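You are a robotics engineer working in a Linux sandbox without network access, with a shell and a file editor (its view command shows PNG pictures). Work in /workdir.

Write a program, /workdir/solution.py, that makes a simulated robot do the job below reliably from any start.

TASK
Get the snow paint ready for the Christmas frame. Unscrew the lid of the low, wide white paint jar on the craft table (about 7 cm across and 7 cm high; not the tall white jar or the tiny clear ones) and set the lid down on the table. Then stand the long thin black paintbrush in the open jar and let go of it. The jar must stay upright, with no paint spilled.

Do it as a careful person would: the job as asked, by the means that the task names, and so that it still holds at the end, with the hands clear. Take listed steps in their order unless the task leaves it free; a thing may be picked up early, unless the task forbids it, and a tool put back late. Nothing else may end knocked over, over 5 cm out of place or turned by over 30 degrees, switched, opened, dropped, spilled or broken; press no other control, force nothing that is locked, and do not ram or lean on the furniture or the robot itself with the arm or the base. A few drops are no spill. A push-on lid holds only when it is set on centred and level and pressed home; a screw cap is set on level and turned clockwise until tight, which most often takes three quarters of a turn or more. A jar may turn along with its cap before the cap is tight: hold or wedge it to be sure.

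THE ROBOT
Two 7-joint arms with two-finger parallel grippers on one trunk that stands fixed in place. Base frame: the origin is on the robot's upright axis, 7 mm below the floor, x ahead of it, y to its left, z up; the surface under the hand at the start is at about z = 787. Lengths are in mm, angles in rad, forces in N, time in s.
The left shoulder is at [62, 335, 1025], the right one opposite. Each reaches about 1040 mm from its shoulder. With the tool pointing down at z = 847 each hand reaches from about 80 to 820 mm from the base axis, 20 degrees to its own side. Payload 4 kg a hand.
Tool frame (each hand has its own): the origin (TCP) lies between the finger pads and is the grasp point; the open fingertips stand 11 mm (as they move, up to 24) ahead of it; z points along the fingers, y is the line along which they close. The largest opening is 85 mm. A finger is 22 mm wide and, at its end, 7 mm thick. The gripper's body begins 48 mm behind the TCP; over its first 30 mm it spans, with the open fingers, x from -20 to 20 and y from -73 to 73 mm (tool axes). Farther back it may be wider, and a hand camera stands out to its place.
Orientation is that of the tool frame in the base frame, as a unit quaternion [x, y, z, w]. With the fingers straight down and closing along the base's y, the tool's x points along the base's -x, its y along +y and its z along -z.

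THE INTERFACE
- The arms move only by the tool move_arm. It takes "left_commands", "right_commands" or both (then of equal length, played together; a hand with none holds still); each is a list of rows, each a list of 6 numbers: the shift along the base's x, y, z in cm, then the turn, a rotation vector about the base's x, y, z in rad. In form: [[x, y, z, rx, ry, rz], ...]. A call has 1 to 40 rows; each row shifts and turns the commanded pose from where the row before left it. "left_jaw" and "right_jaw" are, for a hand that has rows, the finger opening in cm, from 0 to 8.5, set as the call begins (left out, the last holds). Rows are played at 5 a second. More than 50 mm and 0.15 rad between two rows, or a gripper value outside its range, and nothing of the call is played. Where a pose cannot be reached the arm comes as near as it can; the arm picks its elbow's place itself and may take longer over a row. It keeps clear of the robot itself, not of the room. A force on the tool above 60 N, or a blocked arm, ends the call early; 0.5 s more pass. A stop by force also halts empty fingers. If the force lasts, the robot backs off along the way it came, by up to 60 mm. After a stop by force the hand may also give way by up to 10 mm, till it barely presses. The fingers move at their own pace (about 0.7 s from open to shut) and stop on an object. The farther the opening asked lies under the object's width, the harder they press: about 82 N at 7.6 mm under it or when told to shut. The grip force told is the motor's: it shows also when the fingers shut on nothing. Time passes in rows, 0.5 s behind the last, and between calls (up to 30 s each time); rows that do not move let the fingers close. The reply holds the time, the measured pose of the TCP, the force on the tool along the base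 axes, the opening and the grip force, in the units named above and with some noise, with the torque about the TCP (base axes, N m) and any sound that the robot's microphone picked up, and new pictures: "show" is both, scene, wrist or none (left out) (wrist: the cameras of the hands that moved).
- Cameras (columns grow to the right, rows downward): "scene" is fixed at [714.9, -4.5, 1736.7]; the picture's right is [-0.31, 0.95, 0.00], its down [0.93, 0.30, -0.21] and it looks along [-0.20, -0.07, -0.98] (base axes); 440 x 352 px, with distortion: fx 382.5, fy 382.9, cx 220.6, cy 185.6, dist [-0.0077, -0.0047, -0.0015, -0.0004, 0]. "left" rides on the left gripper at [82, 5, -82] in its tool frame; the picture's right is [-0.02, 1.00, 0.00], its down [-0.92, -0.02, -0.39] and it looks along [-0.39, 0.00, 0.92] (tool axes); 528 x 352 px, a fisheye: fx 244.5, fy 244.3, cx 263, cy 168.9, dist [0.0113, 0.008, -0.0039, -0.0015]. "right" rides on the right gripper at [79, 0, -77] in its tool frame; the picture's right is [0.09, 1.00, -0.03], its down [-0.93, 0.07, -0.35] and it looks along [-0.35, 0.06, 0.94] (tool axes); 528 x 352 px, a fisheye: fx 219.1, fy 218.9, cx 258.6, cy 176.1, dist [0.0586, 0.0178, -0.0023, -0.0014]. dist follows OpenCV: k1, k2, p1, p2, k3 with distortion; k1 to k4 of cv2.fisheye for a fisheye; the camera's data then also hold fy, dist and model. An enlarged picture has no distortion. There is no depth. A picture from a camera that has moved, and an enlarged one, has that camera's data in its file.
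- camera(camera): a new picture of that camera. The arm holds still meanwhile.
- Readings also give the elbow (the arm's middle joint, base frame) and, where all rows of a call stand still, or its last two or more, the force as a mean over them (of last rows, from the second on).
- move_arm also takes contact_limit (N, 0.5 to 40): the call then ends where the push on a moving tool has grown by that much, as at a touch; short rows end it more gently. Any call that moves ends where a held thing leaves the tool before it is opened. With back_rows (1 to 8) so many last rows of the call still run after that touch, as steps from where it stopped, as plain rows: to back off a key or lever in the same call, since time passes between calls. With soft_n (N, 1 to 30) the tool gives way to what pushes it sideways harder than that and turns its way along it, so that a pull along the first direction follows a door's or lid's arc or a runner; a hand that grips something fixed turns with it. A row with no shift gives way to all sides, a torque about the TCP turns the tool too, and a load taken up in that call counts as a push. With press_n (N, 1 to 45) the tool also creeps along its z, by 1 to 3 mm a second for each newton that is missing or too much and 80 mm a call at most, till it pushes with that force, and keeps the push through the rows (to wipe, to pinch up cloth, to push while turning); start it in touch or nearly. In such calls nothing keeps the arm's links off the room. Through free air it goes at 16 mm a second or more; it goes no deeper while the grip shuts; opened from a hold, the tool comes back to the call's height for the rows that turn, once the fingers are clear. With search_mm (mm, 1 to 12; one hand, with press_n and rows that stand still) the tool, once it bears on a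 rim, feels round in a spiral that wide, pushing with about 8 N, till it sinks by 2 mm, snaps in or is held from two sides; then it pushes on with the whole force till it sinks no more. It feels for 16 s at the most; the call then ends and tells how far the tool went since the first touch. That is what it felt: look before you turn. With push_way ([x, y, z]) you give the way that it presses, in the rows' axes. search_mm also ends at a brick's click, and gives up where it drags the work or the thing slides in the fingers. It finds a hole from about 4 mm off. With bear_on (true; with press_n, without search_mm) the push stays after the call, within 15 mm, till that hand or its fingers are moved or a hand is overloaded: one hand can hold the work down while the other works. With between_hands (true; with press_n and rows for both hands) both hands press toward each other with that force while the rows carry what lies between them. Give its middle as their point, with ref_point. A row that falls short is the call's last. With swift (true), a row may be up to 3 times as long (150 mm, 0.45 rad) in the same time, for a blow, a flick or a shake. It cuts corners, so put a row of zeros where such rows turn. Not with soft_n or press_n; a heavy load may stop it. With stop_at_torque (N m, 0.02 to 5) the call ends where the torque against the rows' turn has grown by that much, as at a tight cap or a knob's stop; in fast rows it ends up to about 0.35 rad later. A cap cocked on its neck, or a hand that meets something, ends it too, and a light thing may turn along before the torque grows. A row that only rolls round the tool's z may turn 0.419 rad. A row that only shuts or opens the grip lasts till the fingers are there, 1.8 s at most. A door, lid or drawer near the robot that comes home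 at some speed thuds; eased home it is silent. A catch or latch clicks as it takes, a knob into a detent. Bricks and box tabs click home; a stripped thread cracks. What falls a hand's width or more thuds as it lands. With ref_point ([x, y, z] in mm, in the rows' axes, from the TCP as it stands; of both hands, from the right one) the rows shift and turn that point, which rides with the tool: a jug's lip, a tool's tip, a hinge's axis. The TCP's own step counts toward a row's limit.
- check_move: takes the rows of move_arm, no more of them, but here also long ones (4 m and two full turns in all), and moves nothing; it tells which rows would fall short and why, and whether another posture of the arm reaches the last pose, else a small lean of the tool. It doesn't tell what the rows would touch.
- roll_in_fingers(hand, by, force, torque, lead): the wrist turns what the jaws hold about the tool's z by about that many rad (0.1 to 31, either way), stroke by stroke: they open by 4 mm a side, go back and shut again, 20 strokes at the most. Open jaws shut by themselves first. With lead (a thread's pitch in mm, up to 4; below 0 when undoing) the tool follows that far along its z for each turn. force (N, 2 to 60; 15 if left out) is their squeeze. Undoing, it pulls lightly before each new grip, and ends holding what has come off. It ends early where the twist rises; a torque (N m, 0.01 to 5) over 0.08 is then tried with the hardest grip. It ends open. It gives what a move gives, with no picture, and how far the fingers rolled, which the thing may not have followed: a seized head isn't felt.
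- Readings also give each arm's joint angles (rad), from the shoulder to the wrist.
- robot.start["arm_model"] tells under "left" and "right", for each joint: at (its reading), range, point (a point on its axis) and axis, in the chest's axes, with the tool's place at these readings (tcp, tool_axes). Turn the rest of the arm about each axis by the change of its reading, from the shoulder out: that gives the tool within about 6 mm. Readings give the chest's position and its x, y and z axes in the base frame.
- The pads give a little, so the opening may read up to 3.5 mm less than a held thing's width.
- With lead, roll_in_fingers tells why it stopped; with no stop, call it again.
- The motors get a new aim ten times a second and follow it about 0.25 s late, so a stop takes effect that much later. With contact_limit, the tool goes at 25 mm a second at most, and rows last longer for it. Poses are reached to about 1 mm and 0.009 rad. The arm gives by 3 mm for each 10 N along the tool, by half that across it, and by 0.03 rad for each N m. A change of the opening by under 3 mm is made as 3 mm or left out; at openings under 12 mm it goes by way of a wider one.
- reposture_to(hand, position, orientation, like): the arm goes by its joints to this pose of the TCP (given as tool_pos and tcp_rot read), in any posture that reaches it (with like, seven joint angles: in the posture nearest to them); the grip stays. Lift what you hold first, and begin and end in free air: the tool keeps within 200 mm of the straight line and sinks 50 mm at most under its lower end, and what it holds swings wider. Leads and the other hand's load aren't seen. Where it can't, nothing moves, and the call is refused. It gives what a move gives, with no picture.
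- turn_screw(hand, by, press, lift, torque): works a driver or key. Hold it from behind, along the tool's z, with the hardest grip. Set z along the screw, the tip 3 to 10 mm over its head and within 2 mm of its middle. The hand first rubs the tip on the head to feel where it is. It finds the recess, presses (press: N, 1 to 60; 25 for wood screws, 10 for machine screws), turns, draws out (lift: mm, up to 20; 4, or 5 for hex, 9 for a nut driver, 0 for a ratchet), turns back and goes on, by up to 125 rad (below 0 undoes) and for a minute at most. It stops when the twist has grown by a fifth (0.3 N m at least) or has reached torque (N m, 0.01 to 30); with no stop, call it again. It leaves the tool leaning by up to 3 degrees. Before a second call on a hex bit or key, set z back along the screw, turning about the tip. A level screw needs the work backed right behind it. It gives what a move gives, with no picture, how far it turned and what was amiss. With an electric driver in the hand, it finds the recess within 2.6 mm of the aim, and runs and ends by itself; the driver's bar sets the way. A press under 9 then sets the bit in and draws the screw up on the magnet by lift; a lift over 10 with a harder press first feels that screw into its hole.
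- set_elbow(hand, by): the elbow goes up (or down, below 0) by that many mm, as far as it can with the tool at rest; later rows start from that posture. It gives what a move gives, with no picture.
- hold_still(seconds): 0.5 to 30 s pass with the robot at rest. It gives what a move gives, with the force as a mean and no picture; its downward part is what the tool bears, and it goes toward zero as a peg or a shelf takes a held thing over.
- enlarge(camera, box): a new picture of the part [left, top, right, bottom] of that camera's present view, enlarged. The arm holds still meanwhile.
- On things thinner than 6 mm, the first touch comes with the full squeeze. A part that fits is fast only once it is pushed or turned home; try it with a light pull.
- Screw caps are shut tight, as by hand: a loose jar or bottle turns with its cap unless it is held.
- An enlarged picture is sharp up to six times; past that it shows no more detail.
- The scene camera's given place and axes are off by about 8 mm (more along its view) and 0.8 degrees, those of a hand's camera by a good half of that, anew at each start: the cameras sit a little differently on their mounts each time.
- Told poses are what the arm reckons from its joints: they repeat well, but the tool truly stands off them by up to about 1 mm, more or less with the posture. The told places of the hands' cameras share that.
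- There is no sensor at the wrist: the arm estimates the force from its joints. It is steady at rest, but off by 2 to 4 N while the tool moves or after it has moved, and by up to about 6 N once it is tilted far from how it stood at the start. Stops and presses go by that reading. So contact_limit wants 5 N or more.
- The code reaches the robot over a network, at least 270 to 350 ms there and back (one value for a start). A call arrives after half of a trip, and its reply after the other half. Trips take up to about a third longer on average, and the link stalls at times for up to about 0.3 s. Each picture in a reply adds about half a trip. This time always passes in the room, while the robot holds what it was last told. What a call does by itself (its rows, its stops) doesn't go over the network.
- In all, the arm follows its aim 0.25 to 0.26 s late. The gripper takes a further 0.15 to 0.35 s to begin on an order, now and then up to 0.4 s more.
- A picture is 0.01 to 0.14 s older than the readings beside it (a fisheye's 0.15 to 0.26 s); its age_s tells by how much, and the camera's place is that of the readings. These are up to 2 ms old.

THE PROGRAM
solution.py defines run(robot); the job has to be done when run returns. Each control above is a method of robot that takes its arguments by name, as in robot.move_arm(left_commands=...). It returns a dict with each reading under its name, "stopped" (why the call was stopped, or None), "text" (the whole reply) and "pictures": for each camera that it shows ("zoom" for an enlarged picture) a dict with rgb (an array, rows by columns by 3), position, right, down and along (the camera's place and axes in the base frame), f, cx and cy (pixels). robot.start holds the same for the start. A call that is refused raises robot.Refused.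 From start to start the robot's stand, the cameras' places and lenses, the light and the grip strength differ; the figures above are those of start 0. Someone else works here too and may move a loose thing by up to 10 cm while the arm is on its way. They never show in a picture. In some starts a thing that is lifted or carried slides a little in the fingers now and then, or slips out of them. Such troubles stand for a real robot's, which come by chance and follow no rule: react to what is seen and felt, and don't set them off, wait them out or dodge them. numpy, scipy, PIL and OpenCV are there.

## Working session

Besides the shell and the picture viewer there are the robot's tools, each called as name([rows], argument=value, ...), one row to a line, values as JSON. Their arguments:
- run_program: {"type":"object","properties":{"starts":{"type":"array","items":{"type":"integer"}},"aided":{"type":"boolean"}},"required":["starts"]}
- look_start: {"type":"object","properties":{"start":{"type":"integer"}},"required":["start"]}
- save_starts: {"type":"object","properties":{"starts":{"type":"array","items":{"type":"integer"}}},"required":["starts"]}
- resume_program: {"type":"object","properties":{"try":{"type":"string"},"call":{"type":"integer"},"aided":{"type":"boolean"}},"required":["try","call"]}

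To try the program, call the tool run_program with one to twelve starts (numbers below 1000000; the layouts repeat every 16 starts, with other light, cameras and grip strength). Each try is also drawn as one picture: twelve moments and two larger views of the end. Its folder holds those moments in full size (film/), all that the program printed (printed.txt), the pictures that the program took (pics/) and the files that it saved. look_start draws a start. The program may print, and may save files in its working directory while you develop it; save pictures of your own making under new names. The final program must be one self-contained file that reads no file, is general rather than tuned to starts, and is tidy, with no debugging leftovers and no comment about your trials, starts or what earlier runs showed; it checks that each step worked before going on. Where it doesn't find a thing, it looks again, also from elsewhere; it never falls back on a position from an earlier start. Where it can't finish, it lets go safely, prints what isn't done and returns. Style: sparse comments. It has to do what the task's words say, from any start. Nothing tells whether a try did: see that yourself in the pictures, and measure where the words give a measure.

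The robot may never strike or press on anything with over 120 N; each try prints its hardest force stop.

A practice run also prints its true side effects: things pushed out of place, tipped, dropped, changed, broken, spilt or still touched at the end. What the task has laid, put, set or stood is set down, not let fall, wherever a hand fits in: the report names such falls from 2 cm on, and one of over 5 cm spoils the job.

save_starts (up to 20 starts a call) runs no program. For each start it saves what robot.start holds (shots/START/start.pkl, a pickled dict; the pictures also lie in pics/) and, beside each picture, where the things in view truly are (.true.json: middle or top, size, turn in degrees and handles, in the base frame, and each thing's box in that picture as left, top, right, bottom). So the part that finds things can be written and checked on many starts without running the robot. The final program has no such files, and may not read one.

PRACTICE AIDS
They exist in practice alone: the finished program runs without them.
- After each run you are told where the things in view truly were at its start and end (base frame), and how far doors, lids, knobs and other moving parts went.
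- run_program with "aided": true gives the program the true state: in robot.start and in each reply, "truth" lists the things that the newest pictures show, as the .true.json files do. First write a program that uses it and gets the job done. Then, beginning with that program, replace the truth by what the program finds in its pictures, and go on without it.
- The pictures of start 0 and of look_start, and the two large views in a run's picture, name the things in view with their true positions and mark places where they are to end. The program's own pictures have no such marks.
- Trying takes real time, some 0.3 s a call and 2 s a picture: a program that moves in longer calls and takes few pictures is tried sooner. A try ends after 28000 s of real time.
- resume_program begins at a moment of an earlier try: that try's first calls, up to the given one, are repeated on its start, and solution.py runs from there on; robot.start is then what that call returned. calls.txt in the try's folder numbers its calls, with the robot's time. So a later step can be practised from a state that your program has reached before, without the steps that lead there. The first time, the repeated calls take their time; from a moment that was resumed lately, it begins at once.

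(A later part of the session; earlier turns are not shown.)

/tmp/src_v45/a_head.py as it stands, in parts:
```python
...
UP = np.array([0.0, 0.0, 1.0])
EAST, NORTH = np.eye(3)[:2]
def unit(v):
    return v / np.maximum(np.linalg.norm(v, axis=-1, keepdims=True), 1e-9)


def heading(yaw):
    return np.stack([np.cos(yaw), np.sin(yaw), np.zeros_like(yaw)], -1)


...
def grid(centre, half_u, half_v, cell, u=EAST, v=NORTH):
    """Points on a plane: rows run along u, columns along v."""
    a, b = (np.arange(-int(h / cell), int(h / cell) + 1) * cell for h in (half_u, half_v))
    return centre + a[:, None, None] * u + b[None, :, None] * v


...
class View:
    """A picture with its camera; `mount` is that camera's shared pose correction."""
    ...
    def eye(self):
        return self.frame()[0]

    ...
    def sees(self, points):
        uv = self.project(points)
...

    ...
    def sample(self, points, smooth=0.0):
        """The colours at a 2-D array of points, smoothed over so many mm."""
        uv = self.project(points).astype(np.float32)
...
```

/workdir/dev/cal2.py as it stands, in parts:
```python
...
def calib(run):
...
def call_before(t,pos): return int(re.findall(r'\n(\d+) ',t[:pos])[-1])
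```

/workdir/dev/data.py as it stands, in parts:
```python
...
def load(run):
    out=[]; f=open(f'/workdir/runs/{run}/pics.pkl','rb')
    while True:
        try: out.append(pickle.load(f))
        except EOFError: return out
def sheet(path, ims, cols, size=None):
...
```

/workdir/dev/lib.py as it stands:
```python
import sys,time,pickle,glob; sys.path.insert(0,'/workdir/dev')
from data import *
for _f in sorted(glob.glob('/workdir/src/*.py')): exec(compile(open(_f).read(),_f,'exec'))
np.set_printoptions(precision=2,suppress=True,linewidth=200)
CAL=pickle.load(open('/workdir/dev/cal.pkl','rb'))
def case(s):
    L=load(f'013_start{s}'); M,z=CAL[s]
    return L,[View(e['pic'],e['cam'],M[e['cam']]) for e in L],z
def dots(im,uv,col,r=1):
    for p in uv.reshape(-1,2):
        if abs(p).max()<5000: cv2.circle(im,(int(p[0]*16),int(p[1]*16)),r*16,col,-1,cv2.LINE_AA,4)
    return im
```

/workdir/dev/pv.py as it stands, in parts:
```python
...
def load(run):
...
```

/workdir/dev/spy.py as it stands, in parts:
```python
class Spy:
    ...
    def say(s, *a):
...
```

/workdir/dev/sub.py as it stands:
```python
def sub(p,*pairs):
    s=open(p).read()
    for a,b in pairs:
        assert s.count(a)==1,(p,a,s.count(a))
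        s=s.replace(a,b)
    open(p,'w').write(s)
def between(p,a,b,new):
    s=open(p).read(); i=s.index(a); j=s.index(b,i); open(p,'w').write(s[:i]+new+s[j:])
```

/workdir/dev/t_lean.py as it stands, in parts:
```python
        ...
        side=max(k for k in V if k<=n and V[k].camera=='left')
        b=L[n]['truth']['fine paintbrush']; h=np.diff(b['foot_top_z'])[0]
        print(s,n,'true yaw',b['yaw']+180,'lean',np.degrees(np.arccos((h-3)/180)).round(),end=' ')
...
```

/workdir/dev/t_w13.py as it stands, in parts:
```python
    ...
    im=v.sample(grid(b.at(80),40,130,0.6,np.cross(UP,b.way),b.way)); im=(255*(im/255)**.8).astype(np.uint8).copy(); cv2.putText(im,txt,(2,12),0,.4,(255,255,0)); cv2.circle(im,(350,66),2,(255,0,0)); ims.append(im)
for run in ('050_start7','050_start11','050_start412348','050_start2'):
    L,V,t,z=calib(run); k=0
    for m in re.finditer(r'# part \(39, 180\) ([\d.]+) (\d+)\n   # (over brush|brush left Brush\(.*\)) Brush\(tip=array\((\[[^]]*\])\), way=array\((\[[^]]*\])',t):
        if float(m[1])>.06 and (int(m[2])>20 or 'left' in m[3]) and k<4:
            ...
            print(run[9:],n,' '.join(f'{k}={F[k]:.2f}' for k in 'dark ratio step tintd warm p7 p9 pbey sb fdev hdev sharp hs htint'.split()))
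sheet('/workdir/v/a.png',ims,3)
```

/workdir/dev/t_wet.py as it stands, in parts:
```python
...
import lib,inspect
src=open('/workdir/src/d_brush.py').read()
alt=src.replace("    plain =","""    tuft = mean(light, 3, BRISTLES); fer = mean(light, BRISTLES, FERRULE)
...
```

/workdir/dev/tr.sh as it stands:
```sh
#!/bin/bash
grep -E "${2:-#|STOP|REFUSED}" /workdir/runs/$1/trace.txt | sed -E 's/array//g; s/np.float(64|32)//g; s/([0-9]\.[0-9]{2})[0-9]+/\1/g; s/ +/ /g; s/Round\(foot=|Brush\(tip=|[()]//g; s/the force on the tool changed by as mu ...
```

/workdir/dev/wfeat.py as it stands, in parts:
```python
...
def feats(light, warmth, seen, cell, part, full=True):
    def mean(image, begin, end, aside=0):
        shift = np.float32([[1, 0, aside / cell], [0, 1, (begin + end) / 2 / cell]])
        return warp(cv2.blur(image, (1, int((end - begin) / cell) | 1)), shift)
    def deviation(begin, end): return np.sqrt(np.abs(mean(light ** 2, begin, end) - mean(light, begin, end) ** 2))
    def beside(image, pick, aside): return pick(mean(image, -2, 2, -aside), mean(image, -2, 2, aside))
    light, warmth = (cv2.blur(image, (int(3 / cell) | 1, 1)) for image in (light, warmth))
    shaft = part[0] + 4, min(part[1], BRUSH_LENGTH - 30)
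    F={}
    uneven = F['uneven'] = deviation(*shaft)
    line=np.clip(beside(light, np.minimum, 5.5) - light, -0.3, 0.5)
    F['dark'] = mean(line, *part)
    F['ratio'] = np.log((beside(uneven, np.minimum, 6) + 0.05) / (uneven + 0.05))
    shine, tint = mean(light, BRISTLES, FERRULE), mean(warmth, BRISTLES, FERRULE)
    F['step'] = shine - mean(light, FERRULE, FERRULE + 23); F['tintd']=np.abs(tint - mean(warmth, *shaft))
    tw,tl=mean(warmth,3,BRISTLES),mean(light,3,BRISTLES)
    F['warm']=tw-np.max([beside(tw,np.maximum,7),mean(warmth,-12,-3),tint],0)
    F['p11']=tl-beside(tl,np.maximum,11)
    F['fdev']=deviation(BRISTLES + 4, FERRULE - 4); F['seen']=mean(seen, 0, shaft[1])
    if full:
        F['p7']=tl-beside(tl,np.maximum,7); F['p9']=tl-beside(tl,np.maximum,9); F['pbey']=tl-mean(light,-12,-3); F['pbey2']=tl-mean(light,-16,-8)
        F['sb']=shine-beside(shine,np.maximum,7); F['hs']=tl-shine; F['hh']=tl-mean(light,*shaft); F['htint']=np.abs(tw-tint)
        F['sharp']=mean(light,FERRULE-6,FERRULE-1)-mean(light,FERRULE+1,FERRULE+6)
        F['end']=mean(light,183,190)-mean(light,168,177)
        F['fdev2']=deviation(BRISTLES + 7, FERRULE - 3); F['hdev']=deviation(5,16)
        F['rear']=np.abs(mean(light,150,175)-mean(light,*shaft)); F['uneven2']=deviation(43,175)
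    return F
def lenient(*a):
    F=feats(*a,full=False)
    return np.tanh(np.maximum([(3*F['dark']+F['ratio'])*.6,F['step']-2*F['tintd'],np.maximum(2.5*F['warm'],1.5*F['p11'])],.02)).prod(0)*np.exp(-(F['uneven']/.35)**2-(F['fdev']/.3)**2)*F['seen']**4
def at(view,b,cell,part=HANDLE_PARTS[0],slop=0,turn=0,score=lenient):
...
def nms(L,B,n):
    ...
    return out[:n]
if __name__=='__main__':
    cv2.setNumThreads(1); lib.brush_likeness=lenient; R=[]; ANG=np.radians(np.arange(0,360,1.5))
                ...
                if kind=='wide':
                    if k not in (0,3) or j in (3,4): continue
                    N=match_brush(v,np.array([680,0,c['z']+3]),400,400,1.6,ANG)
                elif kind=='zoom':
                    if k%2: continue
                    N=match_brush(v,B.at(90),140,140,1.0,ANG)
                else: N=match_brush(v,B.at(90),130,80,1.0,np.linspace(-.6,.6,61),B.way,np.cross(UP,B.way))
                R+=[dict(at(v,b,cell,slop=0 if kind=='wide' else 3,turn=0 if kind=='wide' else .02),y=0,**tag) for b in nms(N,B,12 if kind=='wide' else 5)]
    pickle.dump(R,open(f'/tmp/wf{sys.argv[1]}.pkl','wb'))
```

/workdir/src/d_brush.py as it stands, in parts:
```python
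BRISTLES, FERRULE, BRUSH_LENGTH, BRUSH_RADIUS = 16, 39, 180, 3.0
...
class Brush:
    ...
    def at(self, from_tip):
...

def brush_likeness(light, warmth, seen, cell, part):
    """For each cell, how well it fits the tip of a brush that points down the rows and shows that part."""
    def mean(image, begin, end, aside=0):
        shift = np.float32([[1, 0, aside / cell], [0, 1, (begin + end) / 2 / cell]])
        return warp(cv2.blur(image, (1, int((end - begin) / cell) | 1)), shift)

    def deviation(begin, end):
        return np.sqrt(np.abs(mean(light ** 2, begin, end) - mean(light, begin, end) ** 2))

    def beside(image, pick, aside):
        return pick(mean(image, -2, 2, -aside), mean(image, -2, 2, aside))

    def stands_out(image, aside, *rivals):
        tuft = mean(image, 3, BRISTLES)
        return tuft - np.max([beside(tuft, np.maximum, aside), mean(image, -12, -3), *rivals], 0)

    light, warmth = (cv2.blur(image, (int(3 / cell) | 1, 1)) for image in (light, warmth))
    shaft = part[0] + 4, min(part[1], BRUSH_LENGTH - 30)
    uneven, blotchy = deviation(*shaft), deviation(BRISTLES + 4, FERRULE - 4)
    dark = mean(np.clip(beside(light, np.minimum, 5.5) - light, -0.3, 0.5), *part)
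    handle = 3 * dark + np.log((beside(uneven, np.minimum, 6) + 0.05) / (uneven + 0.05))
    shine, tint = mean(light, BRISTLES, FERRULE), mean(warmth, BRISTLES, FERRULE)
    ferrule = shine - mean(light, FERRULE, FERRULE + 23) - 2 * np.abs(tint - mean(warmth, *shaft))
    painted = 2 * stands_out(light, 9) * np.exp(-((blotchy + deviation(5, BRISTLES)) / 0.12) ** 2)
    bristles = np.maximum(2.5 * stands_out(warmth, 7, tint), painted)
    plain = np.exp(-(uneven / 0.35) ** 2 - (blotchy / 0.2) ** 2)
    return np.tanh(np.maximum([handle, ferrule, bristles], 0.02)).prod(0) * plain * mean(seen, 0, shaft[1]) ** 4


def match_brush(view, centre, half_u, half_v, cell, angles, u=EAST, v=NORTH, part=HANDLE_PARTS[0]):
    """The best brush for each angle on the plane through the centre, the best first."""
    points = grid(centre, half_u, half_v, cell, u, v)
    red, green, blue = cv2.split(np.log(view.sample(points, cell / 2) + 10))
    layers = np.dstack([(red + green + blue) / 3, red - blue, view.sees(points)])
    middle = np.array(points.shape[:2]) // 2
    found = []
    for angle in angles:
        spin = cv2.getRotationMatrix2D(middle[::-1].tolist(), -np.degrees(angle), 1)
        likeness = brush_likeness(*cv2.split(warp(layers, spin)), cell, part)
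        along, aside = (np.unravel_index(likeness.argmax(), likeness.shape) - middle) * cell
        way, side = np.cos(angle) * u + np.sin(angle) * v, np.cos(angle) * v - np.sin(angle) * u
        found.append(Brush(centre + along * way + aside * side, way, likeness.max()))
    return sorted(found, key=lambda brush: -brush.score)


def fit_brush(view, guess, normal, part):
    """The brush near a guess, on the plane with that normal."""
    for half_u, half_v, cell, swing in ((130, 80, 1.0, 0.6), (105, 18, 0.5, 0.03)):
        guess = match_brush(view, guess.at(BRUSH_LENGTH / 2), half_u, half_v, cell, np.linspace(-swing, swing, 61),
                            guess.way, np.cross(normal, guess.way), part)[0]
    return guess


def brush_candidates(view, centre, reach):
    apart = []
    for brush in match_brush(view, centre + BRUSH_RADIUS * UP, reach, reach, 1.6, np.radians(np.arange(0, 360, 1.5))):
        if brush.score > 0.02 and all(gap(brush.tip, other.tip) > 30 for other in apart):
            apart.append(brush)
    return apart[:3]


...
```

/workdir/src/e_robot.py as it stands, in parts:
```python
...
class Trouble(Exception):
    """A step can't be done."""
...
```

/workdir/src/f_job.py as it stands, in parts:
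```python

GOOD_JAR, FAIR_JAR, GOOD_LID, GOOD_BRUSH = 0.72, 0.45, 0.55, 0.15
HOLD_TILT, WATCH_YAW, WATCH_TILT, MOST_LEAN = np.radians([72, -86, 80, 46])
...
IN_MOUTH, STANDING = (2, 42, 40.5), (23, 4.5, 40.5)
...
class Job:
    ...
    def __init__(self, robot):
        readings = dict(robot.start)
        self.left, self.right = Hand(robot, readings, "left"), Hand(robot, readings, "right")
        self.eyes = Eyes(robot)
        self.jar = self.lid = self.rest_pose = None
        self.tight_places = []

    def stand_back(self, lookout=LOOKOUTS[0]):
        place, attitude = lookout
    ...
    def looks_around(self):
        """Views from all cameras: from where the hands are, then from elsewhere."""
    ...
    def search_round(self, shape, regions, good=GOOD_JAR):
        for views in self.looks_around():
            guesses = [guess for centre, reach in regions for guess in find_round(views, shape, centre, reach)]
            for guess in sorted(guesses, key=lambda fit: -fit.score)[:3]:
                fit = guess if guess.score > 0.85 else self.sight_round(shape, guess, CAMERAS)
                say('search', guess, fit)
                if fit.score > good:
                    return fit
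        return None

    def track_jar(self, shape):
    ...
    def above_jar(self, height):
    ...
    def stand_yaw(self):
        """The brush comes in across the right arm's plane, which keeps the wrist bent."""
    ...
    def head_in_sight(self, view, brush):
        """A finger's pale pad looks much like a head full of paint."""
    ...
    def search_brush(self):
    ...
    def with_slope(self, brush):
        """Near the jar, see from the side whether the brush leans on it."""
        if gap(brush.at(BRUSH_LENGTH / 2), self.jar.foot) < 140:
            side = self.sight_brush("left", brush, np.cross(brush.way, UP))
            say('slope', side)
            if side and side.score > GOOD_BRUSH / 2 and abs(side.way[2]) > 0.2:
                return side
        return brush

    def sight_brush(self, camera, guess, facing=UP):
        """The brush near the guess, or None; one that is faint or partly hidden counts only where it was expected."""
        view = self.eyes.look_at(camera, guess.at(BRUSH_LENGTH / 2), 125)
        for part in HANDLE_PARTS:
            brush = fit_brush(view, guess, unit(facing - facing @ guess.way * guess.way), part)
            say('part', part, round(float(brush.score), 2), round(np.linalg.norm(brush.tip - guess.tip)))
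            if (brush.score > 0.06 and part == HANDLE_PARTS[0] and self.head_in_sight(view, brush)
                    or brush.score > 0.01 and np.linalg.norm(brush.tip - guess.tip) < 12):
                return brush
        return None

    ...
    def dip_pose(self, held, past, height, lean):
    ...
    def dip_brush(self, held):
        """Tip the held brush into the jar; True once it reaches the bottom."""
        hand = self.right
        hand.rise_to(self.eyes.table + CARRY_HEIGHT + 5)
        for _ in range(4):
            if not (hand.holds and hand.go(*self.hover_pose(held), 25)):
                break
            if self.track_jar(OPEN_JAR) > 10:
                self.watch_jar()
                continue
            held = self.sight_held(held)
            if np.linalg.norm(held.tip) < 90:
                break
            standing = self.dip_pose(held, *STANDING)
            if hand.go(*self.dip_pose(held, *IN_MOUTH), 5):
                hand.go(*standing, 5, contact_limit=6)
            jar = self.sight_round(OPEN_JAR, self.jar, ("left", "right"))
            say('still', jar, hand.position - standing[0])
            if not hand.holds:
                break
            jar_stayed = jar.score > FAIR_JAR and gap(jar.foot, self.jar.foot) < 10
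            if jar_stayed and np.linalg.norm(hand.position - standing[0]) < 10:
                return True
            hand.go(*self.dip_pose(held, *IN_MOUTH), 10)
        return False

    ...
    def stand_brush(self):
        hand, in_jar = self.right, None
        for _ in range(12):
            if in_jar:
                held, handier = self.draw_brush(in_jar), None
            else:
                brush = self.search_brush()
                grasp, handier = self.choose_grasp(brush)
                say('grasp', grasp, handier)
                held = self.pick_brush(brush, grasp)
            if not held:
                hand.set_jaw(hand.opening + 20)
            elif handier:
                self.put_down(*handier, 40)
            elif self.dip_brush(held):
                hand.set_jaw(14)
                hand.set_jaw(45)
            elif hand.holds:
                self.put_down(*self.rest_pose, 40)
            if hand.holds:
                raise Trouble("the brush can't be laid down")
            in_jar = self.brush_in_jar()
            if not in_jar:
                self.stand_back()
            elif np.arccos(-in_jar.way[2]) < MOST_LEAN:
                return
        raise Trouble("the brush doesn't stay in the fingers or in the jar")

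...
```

```bash
cd /workdir && PYTHONPATH=dev python3 - <<'E'
from sub import sub
sub('src/d_brush.py',
("def brush_likeness(light, warmth, seen, cell, part):","def brush_likeness(light, warmth, seen, cell, part, dipped):"),
("""    ferrule = shine - mean(light, FERRULE, FERRULE + 23) - 2 * np.abs(tint - mean(warmth, *shaft))
    painted = 2 * stands_out(light, 9) * np.exp(-((blotchy + deviation(5, BRISTLES)) / 0.12) ** 2)
    bristles = np.maximum(2.5 * stands_out(warmth, 7, tint), painted)
""","""    coloured = np.abs(tint - mean(warmth, *shaft))
    ferrule = shine - mean(light, FERRULE, FERRULE + 23) - 2 * coloured
    bristles = 2.5 * stands_out(warmth, 7, tint)
    if dipped:
        coated = np.exp(-((blotchy + deviation(5, BRISTLES)) / 0.12) ** 2 - (coloured / 0.2) ** 2)
        bristles = np.maximum(bristles, 2 * coated * stands_out(light, 9))
"""),
("def match_brush(view, centre,","def match_brush(view, dipped, centre,"),
("spin)), cell, part)","spin)), cell, part, dipped)"),
("def fit_brush(view, guess, normal, part):","def fit_brush(view, dipped, guess, normal, part):"),
("""        guess = match_brush(view, guess.at(BRUSH_LENGTH / 2), half_u, half_v, cell, np.linspace(-swing, swing, 61),
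                            guess.way, np.cross(normal, guess.way), part)[0]
""","""        guess = match_brush(view, dipped, guess.at(BRUSH_LENGTH / 2), half_u, half_v, cell,
                            np.linspace(-swing, swing, 61), guess.way, np.cross(normal, guess.way), part)[0]
"""),
("""def brush_candidates(view, centre, reach):
    apart = []
    for brush in match_brush(view, centre + BRUSH_RADIUS * UP, reach, reach, 1.6, np.radians(np.arange(0, 360, 1.5))):
""","""def brush_candidates(view, dipped, centre, reach):
    apart, angles = [], np.radians(np.arange(0, 360, 1.5))
    for brush in match_brush(view, dipped, centre + BRUSH_RADIUS * UP, reach, reach, 1.6, angles):
"""))
sub('src/f_job.py',
("GOOD_JAR, FAIR_JAR, GOOD_LID, GOOD_BRUSH = 0.72, 0.45, 0.55, 0.15","GOOD_JAR, FAIR_JAR, GOOD_LID, GOOD_BRUSH, FAIR_BRUSH = 0.72, 0.45, 0.55, 0.27, 0.14"),
("""        self.tight_places = []
""","""        self.tight_places = []
        self.dipped = False
"""),
("""        for views in self.looks_around():
            for view in views:
                for guess in brush_candidates(view, self.eyes.middle + 80 * EAST, 400):
                    brush = self.head_in_sight(view, guess) and self.sight_brush(view.camera, guess)
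                    say('brush', view.camera, guess, brush)
                    if brush and brush.score > GOOD_BRUSH:
                        return self.with_slope(brush)
        raise Trouble("the brush is not to be seen")
""","""        \"\"\"The first good match, or else the best of all views.\"\"\"
        best = by_the_jar = Brush(self.above_jar(BRUSH_RADIUS), heading(self.stand_yaw()))
        for view in itertools.chain.from_iterable(self.looks_around()):
            for guess in brush_candidates(view, self.dipped, self.eyes.middle + 80 * EAST, 400) + [by_the_jar]:
                brush = self.head_in_sight(view, guess) and self.sight_brush(view.camera, guess)
                say('brush', view.camera, guess, brush)
                if brush and brush.score > best.score:
                    best = brush
                if best.score > GOOD_BRUSH:
                    return best
        if best.score < FAIR_BRUSH:
            raise Trouble("the brush is not to be seen")
        return best
"""),
("side.score > GOOD_BRUSH / 2","side.score > FAIR_BRUSH / 2"),
("fit_brush(view, guess, unit","fit_brush(view, self.dipped, guess, unit"),
("""            standing = self.dip_pose(held, *STANDING)
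            if hand.go""","""            standing, self.dipped = self.dip_pose(held, *STANDING), True
            if hand.go"""),
("brush = self.search_brush()","brush = self.with_slope(self.search_brush())"))
E
python3 dev/build.py dev dev/wetdrop.py; ls runs | cut -c1-3 | uniq -c | tr '\n' ' '; ls runs/*/pics.pkl | cut -c6-8 | uniq -c | tr '\n' ' '
```

```text
1090 lines
      1 002       1 003       1 004       1 005       1 006       1 007       1 008       1 009       1 010       1 011       1 012      12 013       1 014      12 015       1 016       1 017       1 018       1 019       1 020       1 021       8 022       7 023       5 024       3 025       6 026       1 027       4 028       3 029      12 030       6 031       6 032       4 033       5 034       3 035       5 036      12 037      12 038       1 039       1 040       1 041       1 042       3 043       2 044      12 045      12 046       1 047       1 048       6 049       6 050      12 013       1 014      12 015       8 022       7 023       5 024       3 025       6 026       1 027       4 028       3 029      12 030       6 031       6 032       4 033       5 034       3 035       5 036      12 037       3 043       2 044       6 049       6 050 
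```

run_program(starts=[412348,2,7,11,36,41], aided=true)

```text
start 412348: the program ran to its end; ended at 578 s after 317 calls; force stops 0; side effects: none; picture: runs/051_start412348/film.png
truly, at the start (base frame, mm): snow paint jar middle [613.0, -146.0, 800.0], turned -111.0 degrees; fine paintbrush middle [803.0, 17.0, 775.0], turned 18.0 degrees; snow paint jar lid middle [613.0, -146.0, 830.0], turned -111.0 degrees; clear wrapper middle [741.0, 43.0, 777.0], its own corners [[707.0, 50.0, 772.0], [713.0, 25.0, 772.0], [774.0, 43.0, 772.0], [771.0, 58.0, 772.0]], 72% lying open; soft dusting brush middle [665.0, -386.0, 777.0], turned -89.0 degrees; small sorting dish middle [722.0, -167.0, 784.0], turned -67.0 degrees
truly, at the end (base frame, mm): snow paint jar middle [616.0, -151.0, 800.0], turned -107.0 degrees; fine paintbrush middle [587.0, -138.0, 843.0], turned -26.0 degrees; fox card middle [718.0, 381.0, 773.0], turned -7.0 degrees; clear wrapper middle [741.0, 43.0, 777.0], its own corners [[707.0, 50.0, 772.0], [713.0, 25.0, 772.0], [774.0, 43.0, 772.0], [771.0, 58.0, 772.0]], 72% lying open; snow paint jar lid middle [505.0, -188.0, 780.0], turned -70.0 degrees; frosted paper sprig middle [785.0, 369.0, 772.0], turned 41.0 degrees; paper deer cutout middle [807.0, 349.0, 773.0], turned 19.0 degrees; Christmas frame middle [873.0, 183.0, 786.0], turned -91.0 degrees; paper hat cutout middle [764.0, 449.0, 773.0], turned 97.0 degrees; paper leaf middle [839.0, 365.0, 773.0], turned -134.0 degrees; paper leaf middle [836.0, 391.0, 773.0], turned -40.0 degrees; paper baubles cutout middle [813.0, 424.0, 773.0], turned -135.0 degrees; paper leaf sprig middle [868.0, 354.0, 772.0], turned -73.0 degrees; plywood sledge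 shape middle [800.0, 460.0, 774.0], turned 65.0 degrees; paper poinsettia middle [803.0, 463.0, 772.0], turned 58.0 degrees; soft dusting brush middle [665.0, -386.0, 777.0], turned -89.0 degrees
Done: the lid lies on the table and the brush stands in the jar.

start 2: the program ran to its end; ended at 959 s after 547 calls; force stops 0; side effects: none; picture: runs/051_start2/film.png
truly, at the start (base frame, mm): snow paint jar middle [545.0, -193.0, 803.0], turned -97.0 degrees; fine paintbrush middle [755.0, -8.0, 778.0], turned 17.0 degrees; snow paint jar lid middle [545.0, -193.0, 833.0], turned -97.0 degrees; soft dusting brush middle [543.0, -357.0, 780.0], turned -73.0 degrees; flat paintbrush middle [630.0, -348.0, 779.0], turned -88.0 degrees; clear wrapper middle [693.0, 19.0, 780.0], its own corners [[660.0, 27.0, 775.0], [665.0, 2.0, 775.0], [726.0, 19.0, 775.0], [723.0, 34.0, 775.0]], 72% lying open; small sorting dish middle [754.0, -293.0, 787.0], turned -36.0 degrees; sponge middle [729.0, -427.0, 791.0]; fox card middle [681.0, 330.0, 775.0], turned 117.0 degrees
truly, at the end (base frame, mm): snow paint jar middle [543.0, -192.0, 803.0], turned -96.0 degrees; fine paintbrush middle [513.0, -179.0, 846.0], turned -25.0 degrees; fox card middle [681.0, 330.0, 775.0], turned 117.0 degrees; snow paint jar lid middle [430.0, -226.0, 783.0], turned -56.0 degrees; clear wrapper middle [693.0, 19.0, 780.0], its own corners [[660.0, 27.0, 775.0], [665.0, 2.0, 775.0], [726.0, 19.0, 775.0], [723.0, 34.0, 775.0]], 72% lying open; soft dusting brush middle [543.0, -357.0, 780.0], turned -73.0 degrees; frosted paper sprig middle [742.0, 345.0, 775.0], turned 40.0 degrees; paper deer cutout middle [763.0, 325.0, 776.0], turned 18.0 degrees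; flat paintbrush middle [630.0, -348.0, 779.0], turned -88.0 degrees; Christmas frame middle [828.0, 157.0, 789.0], turned -92.0 degrees; paper hat cutout middle [721.0, 425.0, 776.0], turned 96.0 degrees; paste spatula middle [774.0, -67.0, 782.0], turned -152.0 degrees; paper baubles cutout middle [770.0, 399.0, 776.0], turned -136.0 degrees; paper poinsettia middle [761.0, 438.0, 775.0], turned 57.0 degrees; sponge middle [729.0, -427.0, 791.0]; small sorting dish middle [754.0, -293.0, 787.0], turned -36.0 degrees
Done: the lid lies on the table and the brush stands in the jar.

start 7: the program ran to its end; ended at 530 s after 306 calls; force stops 0; side effects: none; picture: runs/051_start7/film.png
truly, at the start (base frame, mm): snow paint jar middle [574.0, -53.0, 815.0], turned -81.0 degrees; fine paintbrush middle [762.0, 177.0, 790.0], turned 25.0 degrees; snow paint jar lid middle [574.0, -53.0, 845.0], turned -81.0 degrees; soft dusting brush middle [644.0, -252.0, 792.0], turned -89.0 degrees; flat paintbrush middle [675.0, -146.0, 792.0], turned -74.0 degrees; clear wrapper middle [698.0, 196.0, 792.0], its own corners [[664.0, 199.0, 787.0], [672.0, 175.0, 787.0], [730.0, 200.0, 787.0], [726.0, 215.0, 788.0]], 72% lying open; paste spatula middle [790.0, 122.0, 794.0], turned -144.0 degrees; small sorting dish middle [762.0, -24.0, 800.0], turned -129.0 degrees
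truly, at the end (base frame, mm): snow paint jar middle [570.0, -53.0, 815.0], turned -87.0 degrees; fine paintbrush middle [538.0, -46.0, 859.0], turned -14.0 degrees; clear wrapper middle [698.0, 196.0, 792.0], its own corners [[664.0, 199.0, 787.0], [672.0, 175.0, 787.0], [730.0, 200.0, 787.0], [726.0, 215.0, 788.0]], 72% lying open; Christmas frame middle [812.0, 351.0, 801.0], turned -84.0 degrees; paper deer cutout middle [725.0, 508.0, 788.0], turned 26.0 degrees; fox card middle [673.0, 548.0, 788.0], turned -35.0 degrees; frosted paper sprig middle [702.0, 525.0, 787.0], turned 48.0 degrees; snow paint jar lid middle [475.0, -114.0, 795.0], turned -43.0 degrees; paste spatula middle [790.0, 122.0, 794.0], turned -144.0 degrees; paper leaf middle [755.0, 527.0, 788.0], turned -127.0 degrees; soft dusting brush middle [644.0, -252.0, 792.0], turned -89.0 degrees; paper hat cutout middle [670.0, 601.0, 788.0], turned 104.0 degrees; paper baubles cutout middle [722.0, 583.0, 788.0], turned -128.0 degrees; plywood sledge shape middle [705.0, 617.0, 790.0], turned 72.0 degrees; paper poinsettia middle [708.0, 620.0, 787.0], turned 65.0 degrees; flat paintbrush middle [675.0, -146.0, 792.0], turned -74.0 degrees
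Done: the lid lies on the table and the brush stands in the jar.

start 11: the program ran to its end; ended at 440 s after 261 calls; force stops 0; side effects: none; picture: runs/051_start11/film.png
truly, at the start (base frame, mm): snow paint jar middle [585.0, -64.0, 809.0], turned -90.0 degrees; fine paintbrush middle [752.0, 160.0, 784.0], turned 26.0 degrees; snow paint jar lid middle [585.0, -64.0, 839.0], turned -90.0 degrees; soft dusting brush middle [611.0, -225.0, 786.0], turned -55.0 degrees; flat paintbrush middle [665.0, -216.0, 785.0], turned -58.0 degrees; clear wrapper middle [688.0, 178.0, 786.0], its own corners [[654.0, 181.0, 781.0], [662.0, 157.0, 781.0], [720.0, 183.0, 781.0], [715.0, 197.0, 781.0]], 72% lying open
truly, at the end (base frame, mm): snow paint jar middle [585.0, -64.0, 809.0], turned -89.0 degrees; fine paintbrush middle [553.0, -56.0, 852.0], turned -15.0 degrees; clear wrapper middle [688.0, 178.0, 786.0], its own corners [[654.0, 181.0, 781.0], [662.0, 157.0, 781.0], [720.0, 183.0, 781.0], [715.0, 197.0, 781.0]], 72% lying open; fox card middle [633.0, 476.0, 782.0], turned -69.0 degrees; Christmas frame middle [800.0, 335.0, 795.0], turned -83.0 degrees; paper deer cutout middle [712.0, 491.0, 782.0], turned 26.0 degrees; frosted paper sprig middle [688.0, 508.0, 781.0], turned 48.0 degrees; paper leaf middle [741.0, 510.0, 782.0], turned -126.0 degrees; snow paint jar lid middle [478.0, -123.0, 789.0], turned -48.0 degrees; paste spatula middle [780.0, 105.0, 788.0], turned -144.0 degrees; soft dusting brush middle [611.0, -225.0, 786.0], turned -55.0 degrees; paper leaf middle [736.0, 536.0, 782.0], turned -32.0 degrees; paper leaf sprig middle [772.0, 504.0, 781.0], turned -65.0 degrees; paper hat cutout middle [656.0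, 583.0, 782.0], turned 104.0 degrees; paper baubles cutout middle [708.0, 565.0, 782.0], turned -128.0 degrees; snow flake jar lid middle [790.0, 518.0, 787.0], turned -145.0 degrees
Done: the lid lies on the table and the brush stands in the jar.

start 36: the program ran to its end; ended at 2440 s after 1399 calls; force stops 0; side effects: none; picture: runs/051_start36/film.png
truly, at the start (base frame, mm): snow paint jar middle [613.0, -130.0, 817.0], turned -94.0 degrees; fine paintbrush middle [803.0, 41.0, 792.0], turned 22.0 degrees; snow paint jar lid middle [613.0, -130.0, 847.0], turned -94.0 degrees; soft dusting brush middle [622.0, -334.0, 794.0], turned -51.0 degrees; flat paintbrush middle [667.0, -277.0, 793.0], turned -54.0 degrees; clear wrapper middle [740.0, 63.0, 794.0], its own corners [[706.0, 68.0, 789.0], [713.0, 43.0, 789.0], [773.0, 66.0, 789.0], [769.0, 80.0, 789.0]], 72% lying open
truly, at the end (base frame, mm): snow paint jar middle [613.0, -131.0, 817.0], turned -95.0 degrees; fine paintbrush middle [518.0, -91.0, 821.0], turned -20.0 degrees; fox card middle [718.0, 353.0, 789.0], turned -100.0 degrees; clear wrapper middle [740.0, 63.0, 794.0], its own corners [[706.0, 68.0, 789.0], [713.0, 43.0, 789.0], [773.0, 66.0, 789.0], [769.0, 80.0, 789.0]], 72% lying open; paper deer cutout middle [784.0, 373.0, 790.0], turned 23.0 degrees; snow paint jar lid middle [505.0, -178.0, 797.0], turned -54.0 degrees; Christmas frame middle [862.0, 212.0, 803.0], turned -87.0 degrees; soft dusting brush middle [622.0, -334.0, 794.0], turned -51.0 degrees; flat paintbrush middle [667.0, -277.0, 793.0], turned -54.0 degrees; paste spatula middle [828.0, -16.0, 796.0], turned -147.0 degrees; black star charm middle [1014.0, 241.0, 791.0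], turned 97.0 degrees; sponge middle [813.0, -395.0, 805.0]; small sorting dish middle [810.0, -199.0, 802.0], turned -98.0 degrees
Not done: stand the brush in the jar (the brush doesn't stay in the fingers or in the jar).

start 41: the program ran to its end; ended at 470 s after 283 calls; force stops 0; side effects: none; picture: runs/051_start41/film.png
truly, at the start (base frame, mm): snow paint jar middle [640.0, -107.0, 800.0], turned -77.0 degrees; fine paintbrush middle [793.0, 138.0, 775.0], turned 29.0 degrees; snow paint jar lid middle [640.0, -107.0, 830.0], turned -77.0 degrees; soft dusting brush middle [715.0, -279.0, 777.0], turned -77.0 degrees; flat paintbrush middle [752.0, -227.0, 776.0], turned -75.0 degrees; clear wrapper middle [727.0, 153.0, 777.0], its own corners [[693.0, 153.0, 772.0], [703.0, 130.0, 772.0], [759.0, 159.0, 772.0], [754.0, 173.0, 772.0]], 72% lying open
truly, at the end (base frame, mm): snow paint jar middle [639.0, -108.0, 800.0], turned -78.0 degrees; fine paintbrush middle [609.0, -95.0, 843.0], turned -21.0 degrees; clear wrapper middle [727.0, 153.0, 777.0], its own corners [[693.0, 153.0, 772.0], [703.0, 130.0, 772.0], [759.0, 159.0, 772.0], [754.0, 173.0, 772.0]], 72% lying open; fox card middle [643.0, 421.0, 772.0], turned -78.0 degrees; Christmas frame middle [832.0, 315.0, 786.0], turned -80.0 degrees; paper deer cutout middle [735.0, 466.0, 772.0], turned 29.0 degrees; frosted paper sprig middle [711.0, 482.0, 772.0], turned 51.0 degrees; paste spatula middle [823.0, 84.0, 779.0], turned -141.0 degrees; paper leaf middle [764.0, 487.0, 772.0], turned -123.0 degrees; snow paint jar lid middle [535.0, -155.0, 779.0], turned -37.0 degrees; paper leaf sprig middle [795.0, 483.0, 772.0], turned -63.0 degrees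; paper leaf middle [757.0, 513.0, 772.0], turned -30.0 degrees; paper hat cutout middle [675.0, 556.0, 772.0], turned 107.0 degrees; paper baubles cutout middle [727.0, 541.0, 773.0], turned -125.0 degrees; snow flake jar lid middle [812.0, 497.0, 778.0], turned -142.0 degrees; paper snowball cutout middle [745.0, 554.0, 772.0], turned 17.0 degrees
Done: the lid lies on the table and the brush stands in the jar.
```

```bash
cd /workdir; for s in 36 2; do dev/tr.sh 051_start$s '# (brush|over|grasp|slope|LOST)|TRUTH fine' | sed -n '/LOST 1/,$p' | grep -vE 'brush (scene|left|right).*(False|None|score=0.0[0-9])$' | head -22 | cut -c1-170; echo; done; cat dev/mont.py
```

```text
 # LOST 1
 TRUTH fine paintbrush [518.0, -91.0, 821.0] -20.0 20 [787.0, 854.0]
 # brush scene [ 570.47, -131.58, 790.62], way=[-0.57, 0.82, 0. ], score=0.11 [ 572.13, -130.47, 790.62], way=[-0.56, 0.83, 0. ], score=0.18
 # brush scene [ 612.3 , -132.89, 791.19], way=[ 0.92, -0.39, 0. ], score=0.0 [ 587.57, -116.45, 791.19], way=[ 0.94, -0.34, 0. ], score=0.18
 # brush left [ 569.54, -259.35, 790.62], way=[ 0.41, -0.91, 0. ], score=0.04 [ 572.52, -257.16, 790.62], way=[ 0.51, -0.86, 0. ], score=0.12
 # brush right [615.54, -85.11, 790.62], way=[ 0.99, -0.13, 0. ], score=0.06 [616.71, -87.75, 790.62], way=[ 0.99, -0.12, 0. ], score=0.14
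 # brush right [ 612.3 , -132.89, 791.19], way=[ 0.92, -0.39, 0. ], score=0.0 [616.24, -87.06, 791.19], way=[ 0.99, -0.13, 0. ], score=0.10
 # brush scene [ 570.47, -131.58, 790.62], way=[-0.57, 0.82, 0. ], score=0.11 [ 572.2 , -130.42, 790.62], way=[-0.56, 0.83, 0. ], score=0.17
 # brush scene [ 612.3 , -132.89, 791.19], way=[ 0.92, -0.39, 0. ], score=0.0 [ 587.57, -116.45, 791.19], way=[ 0.94, -0.34, 0. ], score=0.18
 # brush left [ 569.54, -259.35, 790.62], way=[ 0.41, -0.91, 0. ], score=0.06 [ 572.11, -256.82, 790.62], way=[ 0.51, -0.86, 0. ], score=0.13
 # brush right [ 612.3 , -132.89, 791.19], way=[ 0.92, -0.39, 0. ], score=0.0 [616.25, -86.97, 791.19], way=[ 0.99, -0.13, 0. ], score=0.11
 # brush scene [ 570.47, -131.58, 790.62], way=[-0.57, 0.82, 0. ], score=0.12 [ 572.16, -131.03, 790.62], way=[-0.56, 0.83, 0. ], score=0.14
 # brush left [ 569.54, -259.35, 790.62], way=[ 0.41, -0.91, 0. ], score=0.04 [ 571.91, -256.94, 790.62], way=[ 0.51, -0.86, 0. ], score=0.14
 # brush right [ 636.1 , -102.75, 790.62], way=[0.99, 0.1 , 0. ], score=0.08 [ 637.78, -103.03, 790.62], way=[1. , 0.05, 0. ], score=0.10
 # brush scene [ 570.47, -131.58, 790.62], way=[-0.57, 0.82, 0. ], score=0.11 [ 572.33, -130.94, 790.62], way=[-0.56, 0.83, 0. ], score=0.18
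 # brush scene [ 612.3 , -132.89, 791.19], way=[ 0.92, -0.39, 0. ], score=0.0 [ 587.57, -116.45, 791.19], way=[ 0.94, -0.34, 0. ], score=0.18
 # brush left [ 569.54, -259.35, 790.62], way=[ 0.41, -0.91, 0. ], score=0.05 [ 571.65, -256.51, 790.62], way=[ 0.51, -0.86, 0. ], score=0.13
 # brush right [607.59, -88.97, 790.62], way=[ 0.99, -0.16, 0. ], score=0.06 [605.85, -87.38, 790.62], way=[ 0.99, -0.14, 0. ], score=0.18
 # brush right [ 612.3 , -132.89, 791.19], way=[ 0.92, -0.39, 0. ], score=0.0 [605.48, -87.75, 791.19], way=[ 0.99, -0.13, 0. ], score=0.17
 # slope [ 595.04, -119.19, 850.32], way=[ 0.88, -0.32, 0.34], score=0.20
 # grasp 94, 0, 0 [609.82, 26.22, 811.22], [-0.4, 0. ]
 # over brush [ 595.48, -122.09, 850.83], way=[ 0.88, -0.33, 0.34], score=0.03

 # LOST 1
 TRUTH fine paintbrush [458.0, -151.0, 808.0] -26.0 23 [773.0, 843.0]
 # brush left [735.87, 46.11, 777.63], way=[ 0.16, -0.99, 0. ], score=0.12 [735.16, 46.5 , 777.63], way=[ 0.16, -0.99, 0. ], score=0.16
 # brush right [ 541.26, -164.16, 777.63], way=[ 0.96, -0.28, 0. ], score=0.10 [ 541.4 , -165.43, 777.63], way=[ 0.96, -0.3 , 0. ], score=0.24
 # brush right [ 544.22, -193.71, 777.93], way=[ 0.89, -0.45, 0. ], score=0.0 [ 541.16, -165.66, 777.93], way=[ 0.95, -0.3 , 0. ], score=0.27
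 # slope [ 533.95, -163.39, 849.31], way=[ 0.87, -0.27, 0.42], score=0.41
 # grasp 94, 0, 22 None
 # over brush None
 # brush left [735.87, 46.11, 777.63], way=[ 0.16, -0.99, 0. ], score=0.12 [735.04, 46.48, 777.63], way=[ 0.15, -0.99, 0. ], score=0.16
 # brush right [ 543.25, -163.08, 777.63], way=[ 0.96, -0.28, 0. ], score=0.07 [ 542.28, -164.52, 777.63], way=[ 0.96, -0.3 , 0. ], score=0.23
 # brush right [ 544.33, -193.69, 777.89], way=[ 0.89, -0.45, 0. ], score=0.0 [ 541.18, -165.9 , 777.89], way=[ 0.96, -0.29, 0. ], score=0.25
 # brush left [735.87, 46.11, 777.63], way=[ 0.16, -0.99, 0. ], score=0.13 [735.22, 46.51, 777.63], way=[ 0.16, -0.99, 0. ], score=0.18
 # brush right [ 542.11, -165.49, 777.63], way=[ 0.95, -0.31, 0. ], score=0.09 [ 541.85, -164.71, 777.63], way=[ 0.95, -0.3 , 0. ], score=0.24
 # brush right [ 544.33, -193.69, 777.89], way=[ 0.89, -0.45, 0. ], score=0.0 [ 541.13, -166.08, 777.89], way=[ 0.96, -0.29, 0. ], score=0.25
 # brush left [735.87, 46.11, 777.63], way=[ 0.16, -0.99, 0. ], score=0.12 [734.98, 45.97, 777.63], way=[ 0.16, -0.99, 0. ], score=0.16
 # brush left [735.87, 46.11, 777.63], way=[ 0.16, -0.99, 0. ], score=0.12 [735.25, 46.52, 777.63], way=[ 0.16, -0.99, 0. ], score=0.15
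 # brush right [ 531.17, -166.25, 777.63], way=[ 0.94, -0.33, 0. ], score=0.09 [ 530.96, -165.34, 777.63], way=[ 0.95, -0.31, 0. ], score=0.30
 # slope [ 534.43, -166.5 , 848.7 ], way=[ 0.86, -0.29, 0.42], score=0.42
 # grasp 94, 0, 0 [550.37, -41.32, 798.23], [-0.46, 0. ]
 # over brush [ 529.61, -186.1 , 849.42], way=[ 0.82, -0.4 , 0.41], score=0.15
 # over brush [ 529.61, -186.1 , 849.42], way=[ 0.82, -0.4 , 0.41], score=0.12
 TRUTH fine paintbrush [457.0, -151.0, 854.0] -26.0 23 [819.0, 889.0]

import sys,glob
from PIL import Image, ImageDraw
d=f'/workdir/runs/{sys.argv[1]}/pics/'
ns=sys.argv[2].split(',')
S=380; C=4
im=Image.new('RGB',(C*S,(len(ns)+C-1)//C*S))
for i,n in enumerate(ns):
    f=glob.glob(d+'%03d_*.png'%int(n))[0]
    p=Image.open(f).convert('RGB')
    if p.width>p.height: p=p.crop(((p.width-p.height)//2,0,(p.width+p.height)//2,p.height))
    p=p.resize((S,S)); ImageDraw.Draw(p).text((4,4),f.split('/')[-1],fill=(255,255,0)); im.paste(p,(i%C*S,i//C*S))
im.save('/workdir/v/m.png')
```

```bash
cd /workdir/dev; cat > rimset.py <<'E'
from cal2 import *
import os
if not os.path.exists('/tmp/rim.pkl'):
    out=[]
    for run in ('050_start2','051_start2','051_start36','050_start412348','051_start412348','051_start7','050_start11','051_start11','051_start41','050_start29'):
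        L,V,t,z=calib(run); seen=set()
        for m in re.finditer(r'# part \(39, 180\)',t[t.index('LOST 1'):]):
            n=call_before(t,m.start()+t.index('LOST 1')); e=L[n]; o=e['truth']['fine paintbrush']
            if not (10<(o.get('tilt') or 0)<35 and o['foot_top_z'][0]<z+3) : continue
            y,p=np.radians([o['yaw'],o['tilt']]); way=heading(y)*np.cos(p)+UP*np.sin(p); B=Brush(np.array(o['centre'])+90*way,way); v=V[n]
            key=(v.camera,*np.round(v.eye/25),*o['centre'])
            if key in seen or not v.sees(np.array([B.at(-10),B.at(150)])).all(): continue
            seen.add(key); out.append((f'{run[2]}_{run[9:]}.{n}',dict(v.__dict__,rgb=v.rgb.astype(np.uint8)),B.tip,B.way,z))
    pickle.dump(out,open('/tmp/rim.pkl','wb'))
def rims():
    for name,d,tip,way,z in pickle.load(open('/tmp/rim.pkl','rb')):
        v=View.__new__(View); v.__dict__.update(d); v.rgb=v.rgb.astype(np.float32); yield name,v,Brush(tip,way),z
def flat(v,B,z):
    a,b=(v.eye+(p-v.eye)*(z+3-v.eye[2])/(p[2]-v.eye[2]) for p in (B.at(39),B.at(150))); w=unit(a-b); return Brush(a+39*w,w)
if __name__=='__main__':
    ims=[]
    for name,v,B,z in rims():
        if v.camera=='left': continue
        im=v.sample(grid(B.at(50),25,80,0.6,unit(np.cross(UP,B.way)),B.way)); im=(255*(im/255)**.8).astype(np.uint8).copy(); cv2.putText(im,name+v.camera,(2,12),0,.4,(255,255,0)); ims.append(im)
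    print(len(ims)); sheet('/workdir/v/a.png',ims[:50],5)
E
python3 rimset.py
```

```text
bash: 12257 Killed                     python3 rimset.py
```

View /workdir/v/a.png

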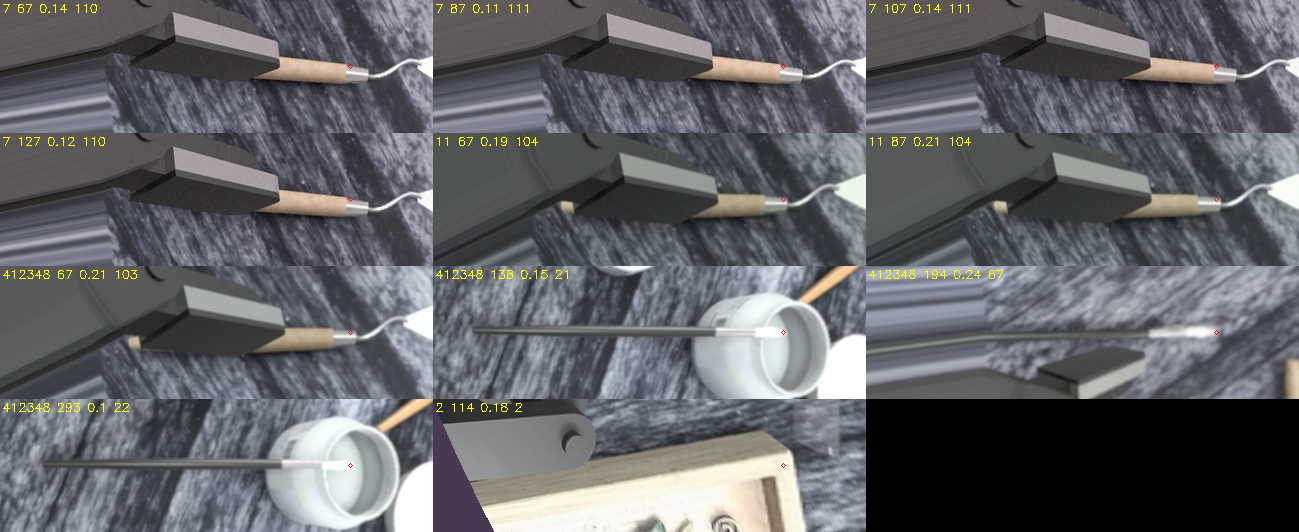

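```bash
cd /workdir/dev; sed -i 's/    while True:/    while len(out)<330:/; s/        except EOFError: return out/        except EOFError: break\n    return out/' data.py; sed -i "s/        L,V,t,z=calib(run); seen=set()/        L=V=None; L,V,t,z=calib(run); seen=set()/; s/; e=L\[n\]; o=e/\n            if n not in L: continue\n            e=L[n]; o=e/" rimset.py; df -h /workdir /tmp | tail -2; python3 rimset.py
```

```text
/dev/vda        252G   15G   67G  19% /
/dev/vda        252G   15G   67G  19% /
24
```

View /workdir/v/a.png

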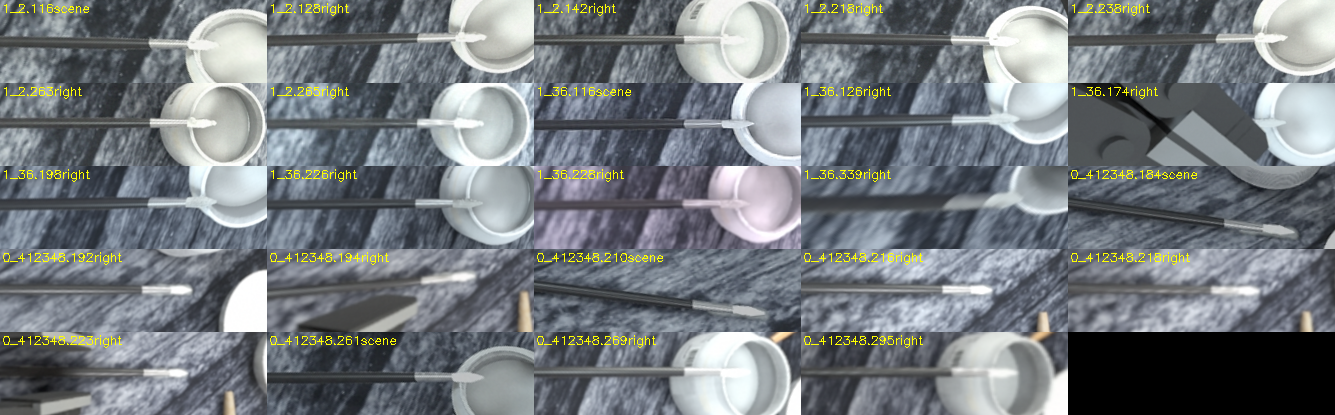

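```bash
cd /workdir/dev; PYTHONPATH=. python3 - <<'E'
from sub import sub
sub('wfeat.py',
("        F['end']=","""        sh=F['sharp']; F['shb7']=beside(sh,np.maximum,7); F['shb6']=beside(sh,np.maximum,6); F['shbd']=beside(cv2.dilate(sh,np.ones((int(9/cell)|1,1))),np.maximum,7); F['stb']=beside(F['step'],np.maximum,7)
        s2=mean(light,FERRULE-10,FERRULE-1)-mean(light,FERRULE+1,FERRULE+10); F['sh2']=s2; F['sh2b']=beside(s2,np.maximum,7); F['alldev']=deviation(5,FERRULE-4)
        F['end']="""),
("def lenient(*a):\n    F=feats(*a,full=False)","def lenient(*a):\n    F=feats(*a[:5])"),
("np.maximum(2.5*F['warm'],1.5*F['p11'])]","np.max([2.5*F['warm'],1.5*F['p11'],F['sharp']-F['shb7'].clip(0)],0)]"),
("if k not in (0,3) or j in (3,4)","if k not in (0,) or j in (3,4,5)"),
("if k%2: continue","if k%3 or j==3: continue"),
("N=match_brush(v,np","N=match_brush(v,1,np"),("N=match_brush(v,B.at(90),140","N=match_brush(v,1,B.at(90),140"),("N=match_brush(v,B.at(90),130","N=match_brush(v,1,B.at(90),130"),
("    pickle.dump(R,","""    from rimset import rims,flat
    for name,v,B,z in list(rims())[int(sys.argv[1])::2]:
        if v.camera=='left' or name in ('1_36.174','1_36.339') or '0_412348.184'<=name<='0_412348.223': continue
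        B=flat(v,B,z); tag=dict(name=name,kind='rim',j=0)
        R.append(dict(at(v,B,.5,slop=7,turn=.04),y=1,**tag))
        R+=[dict(at(v,b,.5,slop=3,turn=.02),y=0,**tag) for b in nms(match_brush(v,1,B.at(90),140,140,1.0,ANG),B,5)]
    pickle.dump(R,"""))
E
(python3 wfeat.py 0 > /tmp/o0 2>&1 &) ; python3 wfeat.py 1; sleep 20; cat /tmp/o0; ls -la /tmp/wf?.pkl
```

```text
-rw-r--r-- 1 agent agent 427446 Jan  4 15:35 /tmp/wf0.pkl
-rw-r--r-- 1 agent agent 359156 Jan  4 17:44 /tmp/wf1.pkl
```

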